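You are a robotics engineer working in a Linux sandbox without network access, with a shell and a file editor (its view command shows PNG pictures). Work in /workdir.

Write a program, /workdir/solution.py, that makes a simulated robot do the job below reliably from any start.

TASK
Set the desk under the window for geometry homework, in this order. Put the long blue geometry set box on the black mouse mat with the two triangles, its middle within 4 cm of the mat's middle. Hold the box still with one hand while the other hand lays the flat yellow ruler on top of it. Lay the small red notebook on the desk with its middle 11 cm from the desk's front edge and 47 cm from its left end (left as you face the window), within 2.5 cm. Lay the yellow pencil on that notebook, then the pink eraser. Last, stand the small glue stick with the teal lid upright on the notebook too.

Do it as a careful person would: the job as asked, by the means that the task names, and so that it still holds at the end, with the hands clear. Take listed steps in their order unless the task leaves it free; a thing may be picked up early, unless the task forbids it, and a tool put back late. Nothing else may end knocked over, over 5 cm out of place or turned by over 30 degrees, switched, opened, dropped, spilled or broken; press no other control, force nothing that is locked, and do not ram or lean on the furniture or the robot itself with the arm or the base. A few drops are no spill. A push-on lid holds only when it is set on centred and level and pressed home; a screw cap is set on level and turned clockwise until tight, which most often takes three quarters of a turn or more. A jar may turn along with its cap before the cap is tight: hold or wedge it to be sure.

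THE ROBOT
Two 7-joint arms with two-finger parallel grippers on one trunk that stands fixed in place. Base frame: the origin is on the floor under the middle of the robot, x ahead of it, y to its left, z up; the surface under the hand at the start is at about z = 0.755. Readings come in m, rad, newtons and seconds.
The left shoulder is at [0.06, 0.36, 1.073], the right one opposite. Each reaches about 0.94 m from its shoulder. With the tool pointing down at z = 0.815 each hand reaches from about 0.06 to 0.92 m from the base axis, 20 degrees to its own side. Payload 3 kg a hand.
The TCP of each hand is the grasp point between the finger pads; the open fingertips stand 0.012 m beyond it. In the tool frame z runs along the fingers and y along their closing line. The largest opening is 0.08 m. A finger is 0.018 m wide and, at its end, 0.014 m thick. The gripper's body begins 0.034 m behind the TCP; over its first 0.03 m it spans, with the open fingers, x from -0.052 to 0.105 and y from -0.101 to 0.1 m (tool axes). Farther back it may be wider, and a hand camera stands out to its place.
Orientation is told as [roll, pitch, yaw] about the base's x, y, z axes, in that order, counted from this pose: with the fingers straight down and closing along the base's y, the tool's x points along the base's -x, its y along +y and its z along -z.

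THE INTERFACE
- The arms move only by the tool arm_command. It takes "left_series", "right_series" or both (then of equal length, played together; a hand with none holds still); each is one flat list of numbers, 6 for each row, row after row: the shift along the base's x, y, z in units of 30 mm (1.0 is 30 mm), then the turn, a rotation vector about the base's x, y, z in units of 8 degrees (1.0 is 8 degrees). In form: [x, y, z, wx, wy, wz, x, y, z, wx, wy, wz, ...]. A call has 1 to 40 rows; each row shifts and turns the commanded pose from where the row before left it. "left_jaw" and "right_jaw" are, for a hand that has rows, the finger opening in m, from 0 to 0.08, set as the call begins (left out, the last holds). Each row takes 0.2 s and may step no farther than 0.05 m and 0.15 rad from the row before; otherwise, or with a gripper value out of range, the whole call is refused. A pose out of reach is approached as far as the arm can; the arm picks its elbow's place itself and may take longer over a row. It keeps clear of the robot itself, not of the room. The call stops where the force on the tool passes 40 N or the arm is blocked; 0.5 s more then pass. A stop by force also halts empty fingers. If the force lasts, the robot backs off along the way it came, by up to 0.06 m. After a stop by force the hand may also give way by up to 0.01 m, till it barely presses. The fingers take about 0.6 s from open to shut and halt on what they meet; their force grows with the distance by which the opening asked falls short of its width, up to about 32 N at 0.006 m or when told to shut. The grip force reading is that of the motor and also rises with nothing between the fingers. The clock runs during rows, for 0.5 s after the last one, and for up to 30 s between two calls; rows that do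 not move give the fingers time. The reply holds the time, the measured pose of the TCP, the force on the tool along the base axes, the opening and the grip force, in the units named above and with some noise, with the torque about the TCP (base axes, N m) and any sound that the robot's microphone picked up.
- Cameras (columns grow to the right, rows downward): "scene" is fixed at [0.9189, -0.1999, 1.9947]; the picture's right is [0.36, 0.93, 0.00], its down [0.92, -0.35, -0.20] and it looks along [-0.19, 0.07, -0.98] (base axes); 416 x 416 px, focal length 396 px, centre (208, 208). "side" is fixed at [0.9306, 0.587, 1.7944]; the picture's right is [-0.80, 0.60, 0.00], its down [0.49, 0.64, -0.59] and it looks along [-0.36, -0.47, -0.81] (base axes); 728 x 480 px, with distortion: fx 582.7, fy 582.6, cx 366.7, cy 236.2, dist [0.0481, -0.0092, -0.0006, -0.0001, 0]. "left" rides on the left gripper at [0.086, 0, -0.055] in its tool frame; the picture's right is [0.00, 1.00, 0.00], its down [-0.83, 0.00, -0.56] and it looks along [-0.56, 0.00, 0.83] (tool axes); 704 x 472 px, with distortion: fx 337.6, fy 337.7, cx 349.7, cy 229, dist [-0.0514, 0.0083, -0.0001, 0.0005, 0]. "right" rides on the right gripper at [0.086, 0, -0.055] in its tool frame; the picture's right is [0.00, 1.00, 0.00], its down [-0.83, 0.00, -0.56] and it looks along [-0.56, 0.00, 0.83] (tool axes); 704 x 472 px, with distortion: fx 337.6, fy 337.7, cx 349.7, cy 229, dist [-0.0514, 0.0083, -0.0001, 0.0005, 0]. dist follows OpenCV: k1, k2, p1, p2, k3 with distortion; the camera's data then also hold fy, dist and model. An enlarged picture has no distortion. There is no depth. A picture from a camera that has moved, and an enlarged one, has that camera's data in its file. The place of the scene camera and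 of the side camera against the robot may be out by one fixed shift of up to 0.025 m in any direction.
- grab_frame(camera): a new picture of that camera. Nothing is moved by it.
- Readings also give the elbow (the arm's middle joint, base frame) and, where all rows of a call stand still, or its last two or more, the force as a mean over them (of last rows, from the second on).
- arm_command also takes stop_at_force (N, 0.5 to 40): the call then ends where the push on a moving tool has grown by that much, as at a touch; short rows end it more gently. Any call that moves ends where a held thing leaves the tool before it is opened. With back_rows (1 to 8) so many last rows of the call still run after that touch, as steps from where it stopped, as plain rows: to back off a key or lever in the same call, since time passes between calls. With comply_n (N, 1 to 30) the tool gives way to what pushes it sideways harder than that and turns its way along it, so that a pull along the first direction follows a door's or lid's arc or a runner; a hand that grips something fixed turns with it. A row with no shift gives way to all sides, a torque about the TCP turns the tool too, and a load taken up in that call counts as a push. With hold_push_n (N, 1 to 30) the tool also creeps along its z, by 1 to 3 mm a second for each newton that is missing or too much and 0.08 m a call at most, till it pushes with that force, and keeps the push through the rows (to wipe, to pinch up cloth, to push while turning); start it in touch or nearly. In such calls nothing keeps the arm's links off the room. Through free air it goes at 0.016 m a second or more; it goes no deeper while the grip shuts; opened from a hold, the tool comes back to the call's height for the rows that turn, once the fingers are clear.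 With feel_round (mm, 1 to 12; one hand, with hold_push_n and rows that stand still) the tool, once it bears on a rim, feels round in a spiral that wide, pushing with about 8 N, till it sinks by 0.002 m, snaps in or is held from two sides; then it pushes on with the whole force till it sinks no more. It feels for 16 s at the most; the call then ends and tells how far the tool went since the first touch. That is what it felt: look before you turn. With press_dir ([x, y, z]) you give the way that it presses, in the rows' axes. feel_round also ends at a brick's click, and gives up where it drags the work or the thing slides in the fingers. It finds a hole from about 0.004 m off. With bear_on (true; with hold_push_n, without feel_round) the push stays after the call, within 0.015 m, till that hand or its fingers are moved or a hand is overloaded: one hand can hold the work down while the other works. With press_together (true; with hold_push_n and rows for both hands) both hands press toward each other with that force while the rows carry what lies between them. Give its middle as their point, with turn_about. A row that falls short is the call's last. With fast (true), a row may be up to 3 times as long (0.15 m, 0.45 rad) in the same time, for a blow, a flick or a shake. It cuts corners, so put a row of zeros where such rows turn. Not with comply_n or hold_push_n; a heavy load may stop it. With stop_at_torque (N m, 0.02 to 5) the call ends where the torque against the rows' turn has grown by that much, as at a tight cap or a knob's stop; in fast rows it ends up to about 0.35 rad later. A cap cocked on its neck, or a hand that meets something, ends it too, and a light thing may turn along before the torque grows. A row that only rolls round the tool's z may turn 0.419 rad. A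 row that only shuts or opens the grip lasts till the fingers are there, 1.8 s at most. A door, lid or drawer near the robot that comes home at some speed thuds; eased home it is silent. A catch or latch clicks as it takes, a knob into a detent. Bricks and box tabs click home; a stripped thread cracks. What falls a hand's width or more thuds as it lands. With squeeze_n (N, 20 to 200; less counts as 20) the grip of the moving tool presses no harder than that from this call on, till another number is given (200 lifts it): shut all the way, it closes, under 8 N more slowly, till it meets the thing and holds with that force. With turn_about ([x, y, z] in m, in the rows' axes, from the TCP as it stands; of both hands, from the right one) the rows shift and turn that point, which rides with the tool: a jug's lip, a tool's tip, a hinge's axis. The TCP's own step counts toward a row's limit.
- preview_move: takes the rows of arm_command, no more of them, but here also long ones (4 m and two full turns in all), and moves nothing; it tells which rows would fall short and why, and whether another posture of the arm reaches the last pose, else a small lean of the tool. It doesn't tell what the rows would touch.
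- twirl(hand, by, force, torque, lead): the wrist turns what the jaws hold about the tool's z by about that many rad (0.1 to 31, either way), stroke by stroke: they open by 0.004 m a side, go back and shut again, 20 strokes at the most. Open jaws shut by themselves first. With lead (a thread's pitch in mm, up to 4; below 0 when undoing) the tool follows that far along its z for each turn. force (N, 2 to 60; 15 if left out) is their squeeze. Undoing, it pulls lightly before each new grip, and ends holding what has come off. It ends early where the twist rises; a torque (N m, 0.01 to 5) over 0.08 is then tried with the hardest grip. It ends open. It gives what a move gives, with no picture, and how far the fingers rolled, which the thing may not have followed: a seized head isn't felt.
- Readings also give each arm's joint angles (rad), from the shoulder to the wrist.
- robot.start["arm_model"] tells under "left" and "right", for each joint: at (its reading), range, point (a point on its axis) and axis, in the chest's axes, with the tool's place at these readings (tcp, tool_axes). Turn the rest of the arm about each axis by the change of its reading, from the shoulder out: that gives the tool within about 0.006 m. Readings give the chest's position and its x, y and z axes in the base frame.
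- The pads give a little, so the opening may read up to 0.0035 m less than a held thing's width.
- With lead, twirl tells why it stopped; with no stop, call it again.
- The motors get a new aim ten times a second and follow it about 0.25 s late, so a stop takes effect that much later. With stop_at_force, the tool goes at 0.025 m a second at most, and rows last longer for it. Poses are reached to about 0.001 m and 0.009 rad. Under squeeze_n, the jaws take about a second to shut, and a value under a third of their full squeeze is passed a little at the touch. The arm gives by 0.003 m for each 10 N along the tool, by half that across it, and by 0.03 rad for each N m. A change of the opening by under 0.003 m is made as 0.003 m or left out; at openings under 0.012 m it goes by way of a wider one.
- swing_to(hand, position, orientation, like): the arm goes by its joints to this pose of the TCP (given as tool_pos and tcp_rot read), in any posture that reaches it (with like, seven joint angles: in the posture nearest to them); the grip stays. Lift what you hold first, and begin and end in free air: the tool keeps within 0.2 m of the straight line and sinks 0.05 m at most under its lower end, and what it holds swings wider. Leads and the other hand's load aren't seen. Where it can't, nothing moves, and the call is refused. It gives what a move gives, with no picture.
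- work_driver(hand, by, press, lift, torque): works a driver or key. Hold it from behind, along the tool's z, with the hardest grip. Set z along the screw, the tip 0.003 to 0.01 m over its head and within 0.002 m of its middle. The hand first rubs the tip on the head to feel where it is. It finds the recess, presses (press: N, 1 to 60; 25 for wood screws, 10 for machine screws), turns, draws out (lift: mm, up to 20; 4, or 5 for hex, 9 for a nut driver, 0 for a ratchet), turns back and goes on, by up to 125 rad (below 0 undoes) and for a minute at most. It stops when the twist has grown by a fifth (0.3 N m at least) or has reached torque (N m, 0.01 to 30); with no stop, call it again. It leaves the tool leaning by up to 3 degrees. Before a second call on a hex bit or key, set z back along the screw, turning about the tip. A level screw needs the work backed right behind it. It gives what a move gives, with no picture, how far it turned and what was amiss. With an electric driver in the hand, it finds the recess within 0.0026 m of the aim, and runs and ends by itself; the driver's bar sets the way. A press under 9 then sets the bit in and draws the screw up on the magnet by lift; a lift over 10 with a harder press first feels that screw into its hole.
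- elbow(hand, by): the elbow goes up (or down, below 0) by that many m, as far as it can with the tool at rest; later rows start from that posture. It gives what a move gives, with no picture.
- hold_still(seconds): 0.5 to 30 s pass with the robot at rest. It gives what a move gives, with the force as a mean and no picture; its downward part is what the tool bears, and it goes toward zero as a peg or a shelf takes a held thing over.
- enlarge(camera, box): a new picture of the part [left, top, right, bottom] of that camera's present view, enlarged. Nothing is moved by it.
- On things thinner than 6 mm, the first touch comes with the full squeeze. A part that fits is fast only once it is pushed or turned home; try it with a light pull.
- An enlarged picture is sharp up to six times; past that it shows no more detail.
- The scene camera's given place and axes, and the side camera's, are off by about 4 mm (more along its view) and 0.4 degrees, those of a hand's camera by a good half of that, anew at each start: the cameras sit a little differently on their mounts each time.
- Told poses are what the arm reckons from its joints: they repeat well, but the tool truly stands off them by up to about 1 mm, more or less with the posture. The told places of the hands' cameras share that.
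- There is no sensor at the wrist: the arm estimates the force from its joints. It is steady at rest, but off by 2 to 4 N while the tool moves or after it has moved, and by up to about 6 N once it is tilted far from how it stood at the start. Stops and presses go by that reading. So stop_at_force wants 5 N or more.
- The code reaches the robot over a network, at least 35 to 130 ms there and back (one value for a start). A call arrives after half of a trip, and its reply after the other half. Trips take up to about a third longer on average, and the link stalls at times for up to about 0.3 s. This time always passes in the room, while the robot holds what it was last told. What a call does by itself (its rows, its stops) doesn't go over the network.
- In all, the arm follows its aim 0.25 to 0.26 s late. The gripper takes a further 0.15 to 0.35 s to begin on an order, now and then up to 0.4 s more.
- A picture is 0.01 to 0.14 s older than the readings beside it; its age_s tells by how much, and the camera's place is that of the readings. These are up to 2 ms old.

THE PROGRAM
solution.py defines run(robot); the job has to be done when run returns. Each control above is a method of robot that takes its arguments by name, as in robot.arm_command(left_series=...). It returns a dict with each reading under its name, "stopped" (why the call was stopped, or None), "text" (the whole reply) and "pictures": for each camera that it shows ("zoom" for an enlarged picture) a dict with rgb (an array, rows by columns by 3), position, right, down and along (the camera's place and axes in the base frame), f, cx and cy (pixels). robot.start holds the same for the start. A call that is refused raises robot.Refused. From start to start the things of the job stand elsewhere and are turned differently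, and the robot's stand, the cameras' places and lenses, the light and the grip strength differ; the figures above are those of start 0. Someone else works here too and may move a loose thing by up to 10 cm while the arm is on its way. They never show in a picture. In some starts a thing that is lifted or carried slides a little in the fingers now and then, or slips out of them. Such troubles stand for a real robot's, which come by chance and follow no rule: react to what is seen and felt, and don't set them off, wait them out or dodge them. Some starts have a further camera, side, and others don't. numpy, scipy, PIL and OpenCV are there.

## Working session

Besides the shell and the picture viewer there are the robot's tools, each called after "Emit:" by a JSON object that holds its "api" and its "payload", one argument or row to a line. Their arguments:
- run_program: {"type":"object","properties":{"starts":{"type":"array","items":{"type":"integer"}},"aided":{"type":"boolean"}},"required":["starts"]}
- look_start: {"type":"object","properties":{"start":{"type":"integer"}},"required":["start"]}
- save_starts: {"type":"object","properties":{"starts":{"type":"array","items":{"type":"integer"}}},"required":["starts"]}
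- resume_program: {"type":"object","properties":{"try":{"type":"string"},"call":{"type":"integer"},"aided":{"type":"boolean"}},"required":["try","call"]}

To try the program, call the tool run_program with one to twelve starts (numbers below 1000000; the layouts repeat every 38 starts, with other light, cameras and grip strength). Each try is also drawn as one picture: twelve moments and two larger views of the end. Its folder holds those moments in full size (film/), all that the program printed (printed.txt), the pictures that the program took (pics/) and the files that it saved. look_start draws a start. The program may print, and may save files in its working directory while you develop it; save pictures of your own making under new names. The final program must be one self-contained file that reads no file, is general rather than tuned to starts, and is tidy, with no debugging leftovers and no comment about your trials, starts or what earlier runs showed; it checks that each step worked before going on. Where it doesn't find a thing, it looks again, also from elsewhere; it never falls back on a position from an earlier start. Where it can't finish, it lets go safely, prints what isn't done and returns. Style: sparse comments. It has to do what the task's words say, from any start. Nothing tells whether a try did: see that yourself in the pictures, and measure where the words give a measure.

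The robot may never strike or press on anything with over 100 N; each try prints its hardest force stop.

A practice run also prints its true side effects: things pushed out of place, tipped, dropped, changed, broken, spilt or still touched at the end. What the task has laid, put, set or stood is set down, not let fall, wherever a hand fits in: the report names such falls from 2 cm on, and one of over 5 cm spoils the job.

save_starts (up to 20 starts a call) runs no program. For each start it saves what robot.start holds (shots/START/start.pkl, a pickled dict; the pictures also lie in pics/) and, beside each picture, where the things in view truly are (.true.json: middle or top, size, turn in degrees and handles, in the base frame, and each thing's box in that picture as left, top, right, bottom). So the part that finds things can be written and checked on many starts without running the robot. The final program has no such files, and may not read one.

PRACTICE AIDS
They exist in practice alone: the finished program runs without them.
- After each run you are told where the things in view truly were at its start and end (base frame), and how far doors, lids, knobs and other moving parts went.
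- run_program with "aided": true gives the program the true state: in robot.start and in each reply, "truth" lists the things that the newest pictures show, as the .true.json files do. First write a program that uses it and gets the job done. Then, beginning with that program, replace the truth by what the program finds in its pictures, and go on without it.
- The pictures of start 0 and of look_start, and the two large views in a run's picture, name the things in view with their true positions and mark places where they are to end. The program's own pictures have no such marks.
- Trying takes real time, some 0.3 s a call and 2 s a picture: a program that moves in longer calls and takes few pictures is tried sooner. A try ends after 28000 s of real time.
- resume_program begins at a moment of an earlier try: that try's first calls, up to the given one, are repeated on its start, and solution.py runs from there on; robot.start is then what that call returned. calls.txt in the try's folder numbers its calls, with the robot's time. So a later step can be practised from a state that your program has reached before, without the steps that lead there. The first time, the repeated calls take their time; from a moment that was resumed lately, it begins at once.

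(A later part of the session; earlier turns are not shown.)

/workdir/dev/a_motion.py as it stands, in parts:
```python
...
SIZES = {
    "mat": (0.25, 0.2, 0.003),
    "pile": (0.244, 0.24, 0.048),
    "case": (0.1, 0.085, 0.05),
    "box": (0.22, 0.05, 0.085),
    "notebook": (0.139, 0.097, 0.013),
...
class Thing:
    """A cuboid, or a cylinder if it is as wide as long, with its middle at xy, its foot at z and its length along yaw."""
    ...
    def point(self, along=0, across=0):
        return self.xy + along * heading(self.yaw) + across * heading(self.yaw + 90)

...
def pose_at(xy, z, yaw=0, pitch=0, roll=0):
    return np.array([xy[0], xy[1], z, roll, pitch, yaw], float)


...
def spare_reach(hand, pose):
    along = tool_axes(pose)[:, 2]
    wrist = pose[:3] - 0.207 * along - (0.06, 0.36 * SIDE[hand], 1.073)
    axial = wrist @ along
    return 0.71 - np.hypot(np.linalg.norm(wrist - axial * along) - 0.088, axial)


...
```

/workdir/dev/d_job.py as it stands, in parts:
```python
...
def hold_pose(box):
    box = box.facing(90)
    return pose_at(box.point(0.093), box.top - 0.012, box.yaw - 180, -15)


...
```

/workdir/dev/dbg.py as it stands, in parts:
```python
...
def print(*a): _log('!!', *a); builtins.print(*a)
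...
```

Emit:
{"api": "run_program", "payload": {
  "starts": [0,10],
  "aided": true
}}

```text
start 0: the program ran to its end; ended at 322 s after 148 calls; force stops 0; side effects: none; picture: runs/009_start0/film.png
truly, at the start (base frame, m): geometry set box middle [0.634, -0.325, 0.797], turned -100.0 degrees; mouse mat middle [0.72, -0.07, 0.756], turned -90.0 degrees; ruler middle [0.482, -0.201, 0.756], turned 55.0 degrees; notebook middle [0.56, 0.368, 0.81], turned 1.0 degrees; window desk top [0.74, -0.05, 0.755], turned -90.0 degrees; pencil middle [0.57, -0.12, 0.758], turned -90.0 degrees; big pink eraser middle [0.755, -0.415, 0.764], turned 81.0 degrees; glue stick middle [0.66, 0.13, 0.78], turned -90.0 degrees; earphone case middle [0.67, 0.365, 0.828], turned -85.0 degrees; workbook middle [0.599, 0.363, 0.798], turned -83.0 degrees; workbook middle [0.597, 0.367, 0.789], turned -84.0 degrees; workbook middle [0.602, 0.363, 0.781], turned -90.0 degrees; workbook middle [0.6, 0.367, 0.774], turned -86.0 degrees; workbook middle [0.603, 0.365, 0.767], turned -86.0 degrees; glue stick lid middle [0.66, 0.13, 0.812], turned -90.0 degrees; workbook middle [0.602, 0.364, 0.759], turned -83.0 degrees
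truly, at the end (base frame, m): geometry set box middle [0.722, -0.073, 0.8], turned -90.0 degrees; mouse mat middle [0.72, -0.07, 0.756], turned -90.0 degrees; ruler middle [0.723, -0.095, 0.844], turned 90.0 degrees; notebook middle [0.546, 0.069, 0.762], turned 0.0 degrees; window desk top [0.74, -0.05, 0.755], turned -90.0 degrees; pencil middle [0.519, 0.064, 0.772], turned -90.0 degrees; big pink eraser middle [0.574, 0.04, 0.777], turned 90.0 degrees; glue stick middle [0.558, 0.104, 0.794], turned -103.0 degrees; pen middle [0.5, -0.51, 0.759], turned -90.0 degrees; workbook middle [0.599, 0.362, 0.798], turned -83.0 degrees; workbook middle [0.597, 0.367, 0.789], turned -84.0 degrees; workbook middle [0.602, 0.362, 0.781], turned -90.0 degrees; workbook middle [0.6, 0.366, 0.774], turned -86.0 degrees; workbook middle [0.603, 0.365, 0.767], turned -86.0 degrees; workbook middle [0.602, 0.364, 0.759], turned -83.0 degrees; earphone case middle [0.67, 0.365, 0.828], turned -85.0 degrees
truly, parts that move: desk lamp head turns from 0 (shut) to 50 (open) degrees: 0.1 at the start, 0.1 to 0.1 on the way, 0.1 at the end; monitor power key slides from 0 (shut) to 2 (open) mm: -0 at the start, -0 to -0 on the way, -0 at the end; grey laptop lid turns from 0 (shut) to 110 (open) degrees: -0 at the start, -0 to -0 on the way, -0 at the end; desk lamp key slides from 0 (shut) to 2 (open) mm: -0 at the start, -0 to -0 on the way, -0 at the end; hand fan rotor turns from 0 (shut) to 360 (open) degrees: -0 at the start, -0 to -0 on the way, -0 at the end
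The desk is set.

start 10: the program ran to its end; ended at 507 s after 205 calls; force stops 0; side effects: none; picture: runs/009_start10/film.png
truly, at the start (base frame, m): geometry set box middle [0.747, -0.53, 0.797], turned -171.0 degrees; mouse mat middle [0.82, -0.12, 0.756], turned -90.0 degrees; ruler middle [0.601, -0.128, 0.756], turned -90.0 degrees; notebook middle [0.66, 0.318, 0.81], turned 1.0 degrees; window desk top [0.84, -0.1, 0.755], turned -90.0 degrees; pencil middle [0.645, -0.185, 0.758], turned -93.0 degrees; big pink eraser middle [0.588, -0.383, 0.764], turned -103.0 degrees; glue stick middle [0.76, 0.08, 0.78], turned -90.0 degrees; workbook middle [0.699, 0.313, 0.798], turned -83.0 degrees; earphone case middle [0.77, 0.315, 0.828], turned -85.0 degrees; workbook middle [0.697, 0.317, 0.789], turned -84.0 degrees; workbook middle [0.702, 0.312, 0.781], turned -90.0 degrees; workbook middle [0.7, 0.316, 0.774], turned -86.0 degrees; glue stick lid middle [0.76, 0.08, 0.812], turned -90.0 degrees; workbook middle [0.703, 0.315, 0.767], turned -86.0 degrees; workbook middle [0.702, 0.313, 0.759], turned -83.0 degrees
truly, at the end (base frame, m): geometry set box middle [0.815, -0.13, 0.8], turned -61.0 degrees; mouse mat middle [0.82, -0.12, 0.756], turned -90.0 degrees; ruler middle [0.656, -0.272, 0.762], turned -60.0 degrees; notebook middle [0.66, 0.318, 0.81], turned 1.0 degrees; window desk top [0.84, -0.1, 0.755], turned -90.0 degrees; pencil middle [0.645, -0.185, 0.758], turned -93.0 degrees; big pink eraser middle [0.588, -0.383, 0.764], turned -103.0 degrees; glue stick middle [0.76, 0.08, 0.78], turned -90.0 degrees; pen middle [0.6, -0.56, 0.759], turned -90.0 degrees
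truly, parts that move: desk lamp head turns from 0 (shut) to 50 (open) degrees: 0.1 at the start, 0.1 to 0.1 on the way, 0.1 at the end; monitor power key slides from 0 (shut) to 2 (open) mm: -0 at the start, -0 to -0 on the way, -0 at the end; grey laptop lid turns from 0 (shut) to 110 (open) degrees: -0 at the start, -0 to -0 on the way, -0 at the end; desk lamp key slides from 0 (shut) to 2 (open) mm: -0 at the start, -0 to -0 on the way, -0 at the end
Trying again: there is no clear way for the ruler.
Trying again: there is no clear way for the ruler.
Trying again: there is no clear way for the ruler.
Trying again: the left hand was stopped: it fell short.
Trying again: there is no clear way for the ruler.
Trying again: there is no clear way for the ruler.
Trying again: there is no clear way for the ruler.
Trying again: there is no clear way for the ruler.
Trying again: the left hand was stopped: it fell short.
Trying again: there is no clear way for the ruler.
Not done: the ruler on the box, the notebook at its place, the pencil on the notebook, the eraser on the notebook, the glue stick on the notebook.
```

```bash
cd /workdir/runs; cut -c1-190 009_start0/log.txt | grep -v "travel\|   spot" | head -150
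```

```text
   4.9 pic 0 s0 left
   7.8 pic 1 s0 left
   7.8 corner [0.436 0.535]
   9.5 pic 2 s1 left
  15.1 pic 3 s1 left
  23.8 pic 4 s1 right
  23.8 == step box
  27.7 pic 5 look_box right
  27.7 grip (80, 0, 0, 0.08, np.float64(0.175))
  31.8 pic 6 near_box right
  31.8      near box [0.635, -0.32] 80 z0.755 err [1.0, 5.0] dz 0 q 0.95 shift [ 2.4 -0.7]
  31.8 pic 7 near_box right
  31.8      near box [0.635, -0.32] 80 z0.755 err [1.0, 5.0] dz 0 q 0.93 shift [0.1 0. ]
  32.9    put_box/pick right [0.6344, -0.3227, 0.8652] [-0.0, -0.0, 80.0] F [-1.9, 0.2, 0.6] w 0.0801 0.1 
  36.4    pick/touch_down right [0.6346, -0.3229, 0.819] [0.0, -0.0, 80.0] F [-0.3, -1.5, -0.4] w 0.0801 0.1 
  37.2    put_box/pick right [0.6345, -0.3228, 0.8191] [0.0, -0.0, 80.0] F [-0.3, -1.5, -0.4] w 0.0801 0.1 
  40.2    pick/jaws right [0.6343, -0.3228, 0.8192] [0.0, -0.0, 80.0] F [-1.3, -1.8, 0.1] w 0.0494 12.0 
  43.0    carry/move_loaded right [0.723, -0.0717, 0.8523] [-0.0, 0.0, 90.0] F [-1.0, -0.9, -2.9] w 0.0494 11.9 
  46.2    set_down/touch_down right [0.7226, -0.0712, 0.8221] [-0.0, -0.0, 90.0] F [-2.0, 0.5, -2.2] w 0.0494 12.0  STOP stopped in row 12 (right hand): the force on the tool changed by as m
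  47.0    place/set_down right [0.7226, -0.0712, 0.8221] [-0.0, -0.0, 90.0] F [-1.7, 0.6, -2.6] w 0.0494 12.4 
  49.3    release/jaws right [0.7226, -0.0712, 0.822] [-0.0, -0.0, 90.0] F [-1.7, 0.9, 0.4] w 0.0653 0.1 
  50.5    set_down/release right [0.7224, -0.0717, 0.8777] [-0.0, -0.0, 90.0] F [-1.9, 0.2, -1.4] w 0.0653 0.1 
  54.5    truth box [0.634, -0.325, 0.797] -> [0.723, -0.074, 0.8] yaw -90.0 tilt 0
  54.5 pic 8 look_box right
  54.5 == done box True
  54.5 == step ruler
  57.4 pic 9 look_ruler right
  57.4 grip (55, 0.025, 0, 0.05, np.float64(0.054))
  62.3 pic 10 near_ruler right
  62.3      near ruler [0.481, -0.203] 54 z0.755 err [-1.0, -2.0] dz 0 q 0.77 shift [-0.3 -1.7]
  62.3 pic 11 near_ruler right
  62.3      near ruler [0.48, -0.203] 54 z0.755 err [-2.0, -2.0] dz 0 q 0.83 shift [-0.5  1.3]
  63.3    lay_ruler/pick right [0.4662, -0.2241, 0.7839] [0.0, 0.0, 55.0] F [-0.6, 1.1, 0.1] w 0.051 0.1 
  65.4    pick/touch_down right [0.4661, -0.2247, 0.7672] [0.0, 0.0, 55.0] F [0.2, 0.5, 1.4] w 0.051 0.4  STOP stopped in row 7 (right hand): the force on the tool changed by as much as was 
  66.2    lay_ruler/pick right [0.4662, -0.2247, 0.7672] [0.0, 0.0, 55.0] F [0.1, 0.6, 1.2] w 0.051 0.0 
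  69.2    pick/jaws right [0.4661, -0.2248, 0.7673] [0.0, 0.0, 55.0] F [0.4, 0.7, 1.0] w 0.033 18.4 
  71.2    carry/move_loaded right [0.5623, -0.2387, 0.8072] [0.0, -0.0, 90.0] F [1.5, 0.2, 1.9] w 0.033 18.1 
  79.3    see_to/lay_ruler left [0.7214, 0.0172, 0.8327] [0.0, -15.0, -90.0] F [0.4, 2.3, 0.6] w 0.0801 0.1 
  82.5    lay_ruler/jaws left [0.7214, 0.0176, 0.8325] [0.0, -15.0, -90.0] F [-0.7, 2.9, -1.5] w 0.0494 11.9 
  85.2    carry/move_loaded right [0.7232, -0.1239, 0.9058] [0.0, -0.0, 90.0] F [-1.7, 0.1, 1.2] w 0.033 18.3 
  89.8    set_down/touch_down right [0.7229, -0.1242, 0.8558] [0.0, -0.0, 90.0] F [0.2, -0.5, 1.0] w 0.033 18.5  STOP stopped in row 19 (right hand): the force on the tool changed by as much
  90.6    lay_ruler/set_down right [0.7229, -0.1241, 0.8559] [0.0, -0.0, 90.0] F [0.2, -0.4, 0.8] w 0.033 18.7 
  93.0    release/jaws right [0.7229, -0.124, 0.8559] [0.0, -0.0, 90.0] F [0.2, -0.2, 0.6] w 0.0491 0.0 
  94.2    set_down/release right [0.7226, -0.1242, 0.9107] [0.0, -0.0, 90.0] F [1.5, 0.0, 0.2] w 0.0491 0.1 
  96.5    see_to/lay_ruler right [0.6234, -0.273, 0.9112] [0.0, 0.0, 90.0] F [0.4, -0.2, 0.1] w 0.0491 0.0 
  98.9    lay_ruler/jaws left [0.7213, 0.0179, 0.8322] [-0.0, -15.0, -90.0] F [-0.2, 1.9, 1.5] w 0.0702 0.0 
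 100.2    see_to/lay_ruler left [0.7212, 0.0334, 0.8908] [-0.0, -15.0, -90.0] F [-2.0, 2.4, -1.0] w 0.0702 0.1 
 109.1    truth ruler [0.482, -0.201, 0.756] -> [0.723, -0.095, 0.844] yaw 90.0 tilt 0
 109.1 pic 12 look_ruler right
 109.1 == done ruler True
 109.1 == step notebook
 115.6 pic 13 look_notebook left
 121.8    drag/touch_down left [0.5393, 0.3874, 0.8287] [0.0, 0.0, 3.0] F [0.0, 0.0, 2.9] w 0.0403 0.0  STOP stopped in row 9 (left hand): the force on the tool changed by as much as was ask
 124.6    lay_notebook/drag left [0.5471, 0.2874, 0.8286] [0.0, -0.0, 0.0] F [-2.1, 5.2, 4.3] w 0.0403 0.0 
 125.5    lay_notebook/drag left [0.5464, 0.2867, 0.867] [0.0, -0.0, 0.0] F [-0.8, 2.1, 0.8] w 0.0403 0.0 
 127.3    truth notebook [0.56, 0.368, 0.81] -> [0.567, 0.267, 0.81] yaw -2.0 tilt 0
 127.3 pic 14 look_notebook left
 139.6    lay_notebook/scoop right [0.5666, 0.2318, 0.8171] [45.0, -0.0, 0.0] F [-2.0, 0.0, -1.4] w 0.0749 0.1 
 143.4    lay_notebook/scoop right [0.566, 0.2747, 0.9183] [45.0, 0.0, 0.0] F [-0.2, 0.5, -0.9] w 0.0751 0.3 
 145.7    lay_notebook/scoop right [0.567, 0.2519, 0.8959] [45.0, -0.0, 0.0] F [-1.4, -1.4, -0.8] w 0.0169 0.0 
 149.5    lower_notebook/move_loaded right [0.5473, 0.0339, 0.8736] [45.0, -0.0, 0.0] F [-1.7, 0.5, -1.5] w 0.013 19.7 
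 151.5    lower_notebook/touch_down right [0.5469, 0.0344, 0.8578] [45.0, -0.0, 0.0] F [-1.8, -2.0, -0.5] w 0.013 19.3  STOP stopped in row 7 (right hand): the force on the tool changed by a
 152.9    lay_notebook/lower_notebook right [0.5472, 0.0398, 0.8612] [45.0, 0.0, -0.0] F [-1.8, 0.6, 0.5] w 0.0598 0.4 
 156.5    lay_notebook/lower_notebook right [0.5472, 0.0435, 0.8004] [38.0, 0.0, 0.0] F [-0.6, -0.5, -0.5] w 0.0798 0.1 
 158.4    lay_notebook/lower_notebook right [0.5466, 0.0163, 0.8006] [38.0, 0.0, 0.0] F [-0.5, 1.0, 0.3] w 0.0798 0.0 
 159.8    lay_notebook/lower_notebook right [0.547, 0.0056, 0.8601] [38.0, 0.0, 0.0] F [-0.5, -0.3, -0.8] w 0.0798 0.0 
 167.3    truth notebook [0.567, 0.267, 0.81] -> [0.545, 0.09, 0.762] yaw 0.0 tilt 0
 167.3 pic 15 look_notebook left
 173.5    drag/touch_down left [0.5461, 0.107, 0.7812] [0.0, -0.0, 0.0] F [0.4, 2.4, 2.5] w 0.04 0.0  STOP stopped in row 9 (left hand): the force on the tool changed by as much as was asked
 174.9    lay_notebook/drag left [0.5467, 0.0865, 0.781] [0.0, -0.0, 0.0] F [-1.2, 4.2, 6.2] w 0.04 0.1 
 175.9    lay_notebook/drag left [0.5469, 0.0862, 0.8197] [0.0, -0.0, 0.0] F [-1.2, -0.1, 1.0] w 0.04 0.2 
 177.7    truth notebook [0.545, 0.09, 0.762] -> [0.545, 0.069, 0.762] yaw 0.0 tilt 0
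 177.7 pic 16 look_notebook left
 177.7 == done notebook True
 177.7 == step pencil
 185.0 pic 17 look_pencil right
 185.0 grip (90, 0, 0, 0.026, np.float64(0.026))
 191.7 pic 18 near_pencil right
 191.7      near pencil [0.57, -0.11] 90 z0.755 err [-0.0, 10.0] dz 0 q 0.79 shift [ 1. -0.]
 191.7 pic 19 near_pencil right
 191.7      near pencil [0.57, -0.11] 90 z0.755 err [-0.0, 10.0] dz 0 q 0.79 shift [-0.2 -0. ]
 192.7    put_on_notebook/pick right [0.5703, -0.113, 0.7863] [0.0, 0.0, 90.0] F [0.3, -0.3, 0.4] w 0.0257 0.0 
 195.2    pick/touch_down right [0.5706, -0.1134, 0.7673] [0.0, 0.0, 90.0] F [1.2, -0.4, 0.8] w 0.0257 0.1  STOP stopped in row 9 (right hand): the force on the tool changed by as much as wa
 195.9    put_on_notebook/pick right [0.5707, -0.1134, 0.7673] [0.0, 0.0, 90.0] F [0.9, -0.4, 1.0] w 0.0257 0.0 
 198.9    pick/jaws right [0.5707, -0.1135, 0.7673] [0.0, 0.0, 90.0] F [1.1, -0.4, 0.8] w 0.0065 23.3 
 201.3    carry/move_loaded right [0.5195, 0.0699, 0.8202] [0.0, 0.0, 90.0] F [0.1, 0.0, 0.7] w 0.0065 22.8 
 205.2    set_down/touch_down right [0.5198, 0.0711, 0.7807] [0.0, -0.0, 90.0] F [-0.6, 0.2, 0.5] w 0.0065 23.4  STOP stopped in row 16 (right hand): the force on the tool changed by as much
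 206.1    place/set_down right [0.5195, 0.0702, 0.7806] [0.0, -0.0, 90.0] F [-1.3, 1.3, 1.1] w 0.0065 22.9 
 208.4    release/jaws right [0.5195, 0.0702, 0.7806] [0.0, -0.0, 90.0] F [-1.6, 1.2, 1.1] w 0.0226 0.0 
 209.5    set_down/release right [0.5189, 0.0699, 0.836] [0.0, -0.0, 90.0] F [0.3, -0.7, -0.5] w 0.0226 0.1 
 213.7    truth pencil [0.57, -0.12, 0.758] -> [0.519, 0.064, 0.772] yaw -90.0 tilt 0
 213.7 pic 20 look_pencil right
 213.7 == done pencil True
 213.7 == step eraser
 218.2 pic 21 look_eraser right
 218.2 grip (81, 0, 0, 0.044, np.float64(0.078))
 223.5 pic 22 near_eraser right
 223.5      near eraser [0.755, -0.415] 81 z0.755 err [0.0, -0.0] dz 0 q 0.74 shift [ 0.2 -1.1]
 223.5 pic 23 near_eraser right
 223.5      near eraser [0.755, -0.415] 81 z0.755 err [0.0, -0.0] dz 0 q 0.65 shift [ 0.1 -0.2]
 224.7    put_on_notebook/pick right [0.7558, -0.4145, 0.7981] [0.0, -0.0, 81.0] F [0.6, 0.2, -1.2] w 0.0437 0.1 
 227.2    pick/touch_down right [0.7556, -0.4148, 0.7697] [0.0, -0.0, 81.0] F [-0.2, 1.0, -0.3] w 0.0437 0.1 
 228.0    put_on_notebook/pick right [0.7556, -0.4149, 0.7698] [0.0, -0.0, 81.0] F [-0.4, 0.8, -0.3] w 0.0437 0.0 
 230.9    pick/jaws right [0.7556, -0.4149, 0.7699] [0.0, -0.0, 81.0] F [-0.4, 0.8, -0.4] w 0.0242 18.2 
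 236.6    carry/move_loaded right [0.5741, 0.0398, 0.803] [0.0, 0.0, 90.0] F [-0.6, -0.6, -0.8] w 0.0242 18.4 
 239.1    set_down/touch_down right [0.5735, 0.04, 0.7835] [0.0, 0.0, 90.0] F [-0.8, 1.3, -0.2] w 0.0242 17.8  STOP stopped in row 9 (right hand): the force on the tool changed by as much as
 239.8    place/set_down right [0.5736, 0.04, 0.7835] [0.0, 0.0, 90.0] F [-0.6, 1.5, -0.4] w 0.0242 18.6 
 242.0    release/jaws right [0.5736, 0.04, 0.7835] [0.0, 0.0, 90.0] F [-0.4, 1.5, -0.7] w 0.0403 0.1 
 243.2    set_down/release right [0.574, 0.0397, 0.8378] [0.0, 0.0, 90.0] F [-0.9, -0.2, -0.5] w 0.0403 0.1 
 247.3    truth eraser [0.755, -0.415, 0.764] -> [0.574, 0.04, 0.777] yaw 90.0 tilt 0
 247.3 pic 24 look_eraser right
 247.3 == done eraser True
 247.3 == step glue
 256.1 pic 25 look_glue left
 256.1 grip (-76, 0, 0, 0.06, np.float64(0.024))
 261.2 pic 26 near_glue left
 261.2      near glue [0.66, 0.132] -101 z0.755 err [0.0, 2.0] dz 0 q 0.99 shift [-1.1 -0.4]
 261.2 pic 27 near_glue left
 261.2      near glue [0.66, 0.132] -112 z0.755 err [0.0, 2.0] dz 0 q 0.99 shift [-0.2 -0. ]
 262.2    put_on_notebook/pick left [0.6604, 0.1336, 0.8422] [0.0, 0.0, -76.0] F [-3.0, 2.6, 1.1] w 0.059 0.0 
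 267.0    pick/touch_down left [0.6604, 0.1326, 0.7913] [0.0, 0.0, -76.0] F [-0.2, -0.5, 1.1] w 0.059 0.3 
 267.7    put_on_notebook/pick left [0.6604, 0.1326, 0.7913] [0.0, 0.0, -76.0] F [-0.3, -0.5, 1.3] w 0.059 0.0 
 271.3    pick/jaws left [0.6605, 0.1326, 0.7914] [0.0, 0.0, -76.0] F [-0.4, -0.1, 1.0] w 0.0255 19.0 
 273.1    carry/move_loaded left [0.5582, 0.1067, 0.8239] [-0.0, -0.0, -90.0] F [-0.1, 1.2, 0.9] w 0.0255 19.0 
 275.4    set_down/touch_down left [0.5577, 0.1065, 0.8045] [-0.0, -0.0, -90.0] F [-0.1, 0.8, 0.4] w 0.0255 19.3  STOP stopped in row 9 (left hand): the force on the tool changed by as much 
 276.2    place/set_down left [0.5577, 0.1065, 0.8045] [-0.0, -0.0, -90.0] F [-0.2, 0.8, 0.8] w 0.0255 19.6 
 278.6    release/jaws left [0.5577, 0.1065, 0.8045] [-0.0, -0.0, -90.0] F [0.0, 0.9, 0.6] w 0.0416 0.0 
 279.7    set_down/release left [0.5571, 0.1071, 0.8602] [-0.0, -0.0, -90.0] F [-1.5, 1.3, 0.5] w 0.0416 0.2 
 283.7    truth glue [0.66, 0.13, 0.78] -> [0.558, 0.104, 0.794] yaw -103.0 tilt 0
 283.7 pic 28 look_glue left
 283.7 == done glue True
 283.7 == step box
 291.4 pic 29 look_box right
 291.4 == done box True
 291.4 == step ruler
 293.1 pic 30 look_ruler right
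 293.1 == done ruler True
 293.1 == step notebook
 300.7 pic 31 look_notebook left
 300.7 == done notebook True
 300.7 == step pencil
 308.8 pic 32 look_pencil right
 308.8 == done pencil True
 308.8 == step eraser
 310.9 pic 33 look_eraser right
 310.9 == done eraser True
 310.9 == step glue
 318.8 pic 34 look_glue left
 318.8 == done glue True
 322.3 !! The desk is set.
```

```bash
cd /workdir/runs; grep -n "STOP\|!!\|grip \|== " 009_start10/log.txt | cut -c1-420 | head -24
```

```text
38:  28.9 == step box
42:  33.4 grip (9, 0, 0, 0.08, np.float64(0.21))
53:  51.5    set_down/touch_down right [0.8162, -0.1294, 0.8239] [0.0, 0.0, 120.0] F [2.4, -0.8, -1.7] w 0.0492 11.9  STOP stopped in row 12 (right hand): the force on the tool changed by as much as was asked; the commanded pose now  err [0.001, 0.0, 0.006, 0.057, 0.0, 0.092]
63:  60.5 == done box True
64:  60.5 == step ruler
69:  63.1 grip (89, 0.025, 0, 0.044, np.float64(0.004))
76:  72.8    pick/touch_down right [0.602, -0.1559, 0.7674] [0.0, 0.0, 89.0] F [-0.4, -0.2, 1.1] w 0.0449 0.3  STOP stopped in row 7 (right hand): the force on the tool changed by as much as was asked; the commanded pose now l err [-0.0, 0.001, 0.005, 0.0, 0.115, -0.165]
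83:  90.4 !! Trying again: there is no clear way for the ruler.
84:  94.4    let_go/touch_down right [0.6703, -0.2949, 0.7708] [0.0, -0.0, 120.0] F [1.5, -0.8, 0.7] w 0.033 19.6  STOP stopped in row 14 (right hand): the force on the tool changed by as much as was asked; the commanded pose now  err [0.0, 0.001, 0.003, 0.172, -0.229, -0.256]
98: 114.8 grip (119, 0.025, 0, 0.05, np.float64(0.028))
105: 125.0    pick/touch_down right [0.6702, -0.2948, 0.7674] [0.0, -0.0, 119.0] F [0.7, 0.1, 0.1] w 0.0502 0.1  STOP stopped in row 7 (right hand): the force on the tool changed by as much as was asked; the commanded pose now l err [-0.0, -0.0, 0.005, 0.115, -0.172, -0.217]
112: 142.1 !! Trying again: there is no clear way for the ruler.
123: 164.2 grip (119, 0.025, 0, 0.05, np.float64(0.028))
130: 174.7    pick/touch_down right [0.6681, -0.2956, 0.7675] [0.0, -0.0, 119.0] F [0.0, -0.7, 0.3] w 0.0502 0.0  STOP stopped in row 7 (right hand): the force on the tool changed by as much as was asked; the commanded pose now l err [-0.001, 0.0, 0.005, 0.229, -0.229, -0.138]
137: 192.1 !! Trying again: there is no clear way for the ruler.
148: 213.9 grip (120, 0.025, 0, 0.05, np.float64(0.028))
155: 224.0    pick/touch_down right [0.667, -0.296, 0.7675] [0.0, -0.0, 119.0] F [1.1, -1.9, 1.0] w 0.0502 0.1  STOP stopped in row 7 (right hand): the force on the tool changed by as much as was asked; the commanded pose now l err [-0.003, 0.001, 0.005, 0.172, -0.229, -0.172]
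160: 238.2    see_to/lay_ruler left [0.7677, -0.0583, 0.8333] [0.0, -14.0, -60.0] F [-2.2, -0.2, 0.5] w 0.0799 0.1  STOP None err [-0.004, -0.005, 0.002, 0.0, 0.791, 0.064][]
161: 238.2 !! Trying again: the left hand was stopped: it fell short.
173: 259.4 grip (119, 0.025, 0, 0.05, np.float64(0.028))
180: 269.4    pick/touch_down right [0.674, -0.2964, 0.7674] [0.0, -0.0, 119.0] F [1.5, -0.2, 2.1] w 0.0502 0.0  STOP stopped in row 7 (right hand): the force on the tool changed by as much as was asked; the commanded pose now l err [0.002, -0.0, 0.005, 0.057, -0.286, -0.221]
187: 286.2 !! Trying again: there is no clear way for the ruler.
199: 309.6 grip (120, 0.025, 0, 0.05, np.float64(0.028))
206: 319.7    pick/touch_down right [0.6716, -0.296, 0.7673] [0.0, -0.0, 119.0] F [0.7, -1.4, 1.4] w 0.0502 0.1  STOP stopped in row 7 (right hand): the force on the tool changed by as much as was asked; the commanded pose now l err [0.002, -0.001, 0.005, 0.0, -0.286, -0.4]
```

```bash
cd /workdir/dev; cat > rc.py <<'E'
exec(''.join(open(f).read() for f in('a_motion.py','b_vision.py','c_scene.py','d_job.py')))
print('hold',spare_reach('left',pose_at((.7717,-.0533),.831,-60,-15)))
for mat in((.82,-.12),(.82,-.07),(.79,-.13)):
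  print(mat)
  for yaw in(90,100,110,120,130):
    o=[]
    for back in(0,.01,.02):
        b=Thing('box',np.array(mat)-(back,0),yaw,.758,SIZES['box'])
        o.append('%5.0f %5.0f %5.0f |'%(1e3*spare_reach('left',hold_pose(b)),1e3*spare_reach('right',pose_at(b.xy,.85,yaw)),1e3*spare_reach('right',pose_at(b.point(-.05),.9,yaw))))
    print(yaw,*o)
E
python rc.py; sed -n 155,162p ../runs/009_start10/log.txt | cut -c1-250; sed -n 77,83p ../runs/009_start10/log.txt | cut -c1-250; grep -c . ../runs/009_start10/calls.txt; sed -n 100,104p ../runs/009_start10/calls.txt | cut -c1-300
```

```text
hold 0.016142172169879676
(0.82, -0.12)
90   -34     1    14 |   -25    10    23 |   -16    20    33 |
100   -13     1     5 |    -4    10    15 |     5    20    25 |
110     6     1    -4 |    15    10     6 |    24    20    16 |
120    21     1   -12 |    30    10    -2 |    39    20     7 |
130    32     1   -20 |    41    10   -11 |    49    20    -1 |
(0.82, -0.07)
90   -15   -16     0 |    -6    -6    10 |     3     3    19 |
100     7   -16    -8 |    16    -6     1 |    26     3    11 |
110    27   -16   -17 |    36    -6    -7 |    45     3     2 |
120    43   -16   -26 |    52    -6   -16 |    61     3    -7 |
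130    55   -16   -34 |    64    -6   -24 |    73     3   -15 |
(0.79, -0.13)
90   -11    32    45 |    -2    42    55 |     7    51    65 |
100    10    32    37 |    19    42    46 |    28    51    56 |
110    28    32    28 |    37    42    38 |    46    51    47 |
120    43    32    19 |    51    42    29 |    60    51    39 |
130    53    32    11 |    61    42    21 |    70    51    31 |
 224.0    pick/touch_down right [0.667, -0.296, 0.7675] [0.0, -0.0, 119.0] F [1.1, -1.9, 1.0] w 0.0502 0.1  STOP stopped in row 7 (right hand): the force on the tool changed by as much as was asked; the commanded pose now l err [-0.003, 0.001, 0.005,
 224.8    lay_ruler/pick right [0.6671, -0.296, 0.7675] [0.0, -0.0, 119.0] F [0.8, -1.6, 1.2] w 0.0502 0.0 
 227.8    pick/jaws right [0.6671, -0.2961, 0.7675] [0.0, -0.0, 119.0] F [1.0, -1.8, 0.8] w 0.0333 20.2 
 229.0    carry/move_loaded right [0.6703, -0.2947, 0.8078] [0.0, -0.0, 120.0] F [0.9, 0.1, 0.3] w 0.0333 19.3 
 234.2    lay_ruler/travel left [0.7613, -0.0464, 0.8804] [-0.0, -14.0, -60.0] F [1.2, -0.8, 0.0] w 0.0799 0.1 
 238.2    see_to/lay_ruler left [0.7677, -0.0583, 0.8333] [0.0, -14.0, -60.0] F [-2.2, -0.2, 0.5] w 0.0799 0.1  STOP None err [-0.004, -0.005, 0.002, 0.0, 0.791, 0.064][]
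 238.2 !! Trying again: the left hand was stopped: it fell short.
 241.6    let_go/touch_down right [0.6706, -0.2953, 0.7675] [0.0, -0.0, 120.0] F [0.9, -2.0, 1.5] w 0.0333 19.8 
  73.6    lay_ruler/pick right [0.602, -0.1559, 0.7674] [0.0, 0.0, 89.0] F [-0.4, 0.0, 1.0] w 0.0449 0.0 
  76.2    pick/jaws right [0.602, -0.1559, 0.7674] [0.0, 0.0, 89.0] F [-0.4, 0.0, 0.7] w 0.033 20.2 
  78.4    carry/move_loaded right [0.6703, -0.2947, 0.8073] [-0.0, -0.0, 120.0] F [0.1, -0.2, 1.3] w 0.033 19.9 
  83.0    lay_ruler/travel left [0.7633, -0.0424, 0.8799] [-0.0, -15.0, -60.0] F [0.1, 1.2, 0.2] w 0.0799 0.1 
  87.0    see_to/lay_ruler left [0.7704, -0.0546, 0.8319] [-0.0, -14.0, -60.0] F [-0.8, -1.1, -0.1] w 0.0799 0.0 
  90.4    lay_ruler/jaws left [0.7706, -0.0544, 0.8319] [0.0, -14.0, -60.0] F [-1.6, -0.9, 0.2] w 0.0495 12.9 
  90.4 !! Trying again: there is no clear way for the ruler.
205
100 227.8 s arm_command
101 229.0 s arm_command
102 234.2 s arm_command
103 238.2 s arm_command
104 241.6 s arm_command
```

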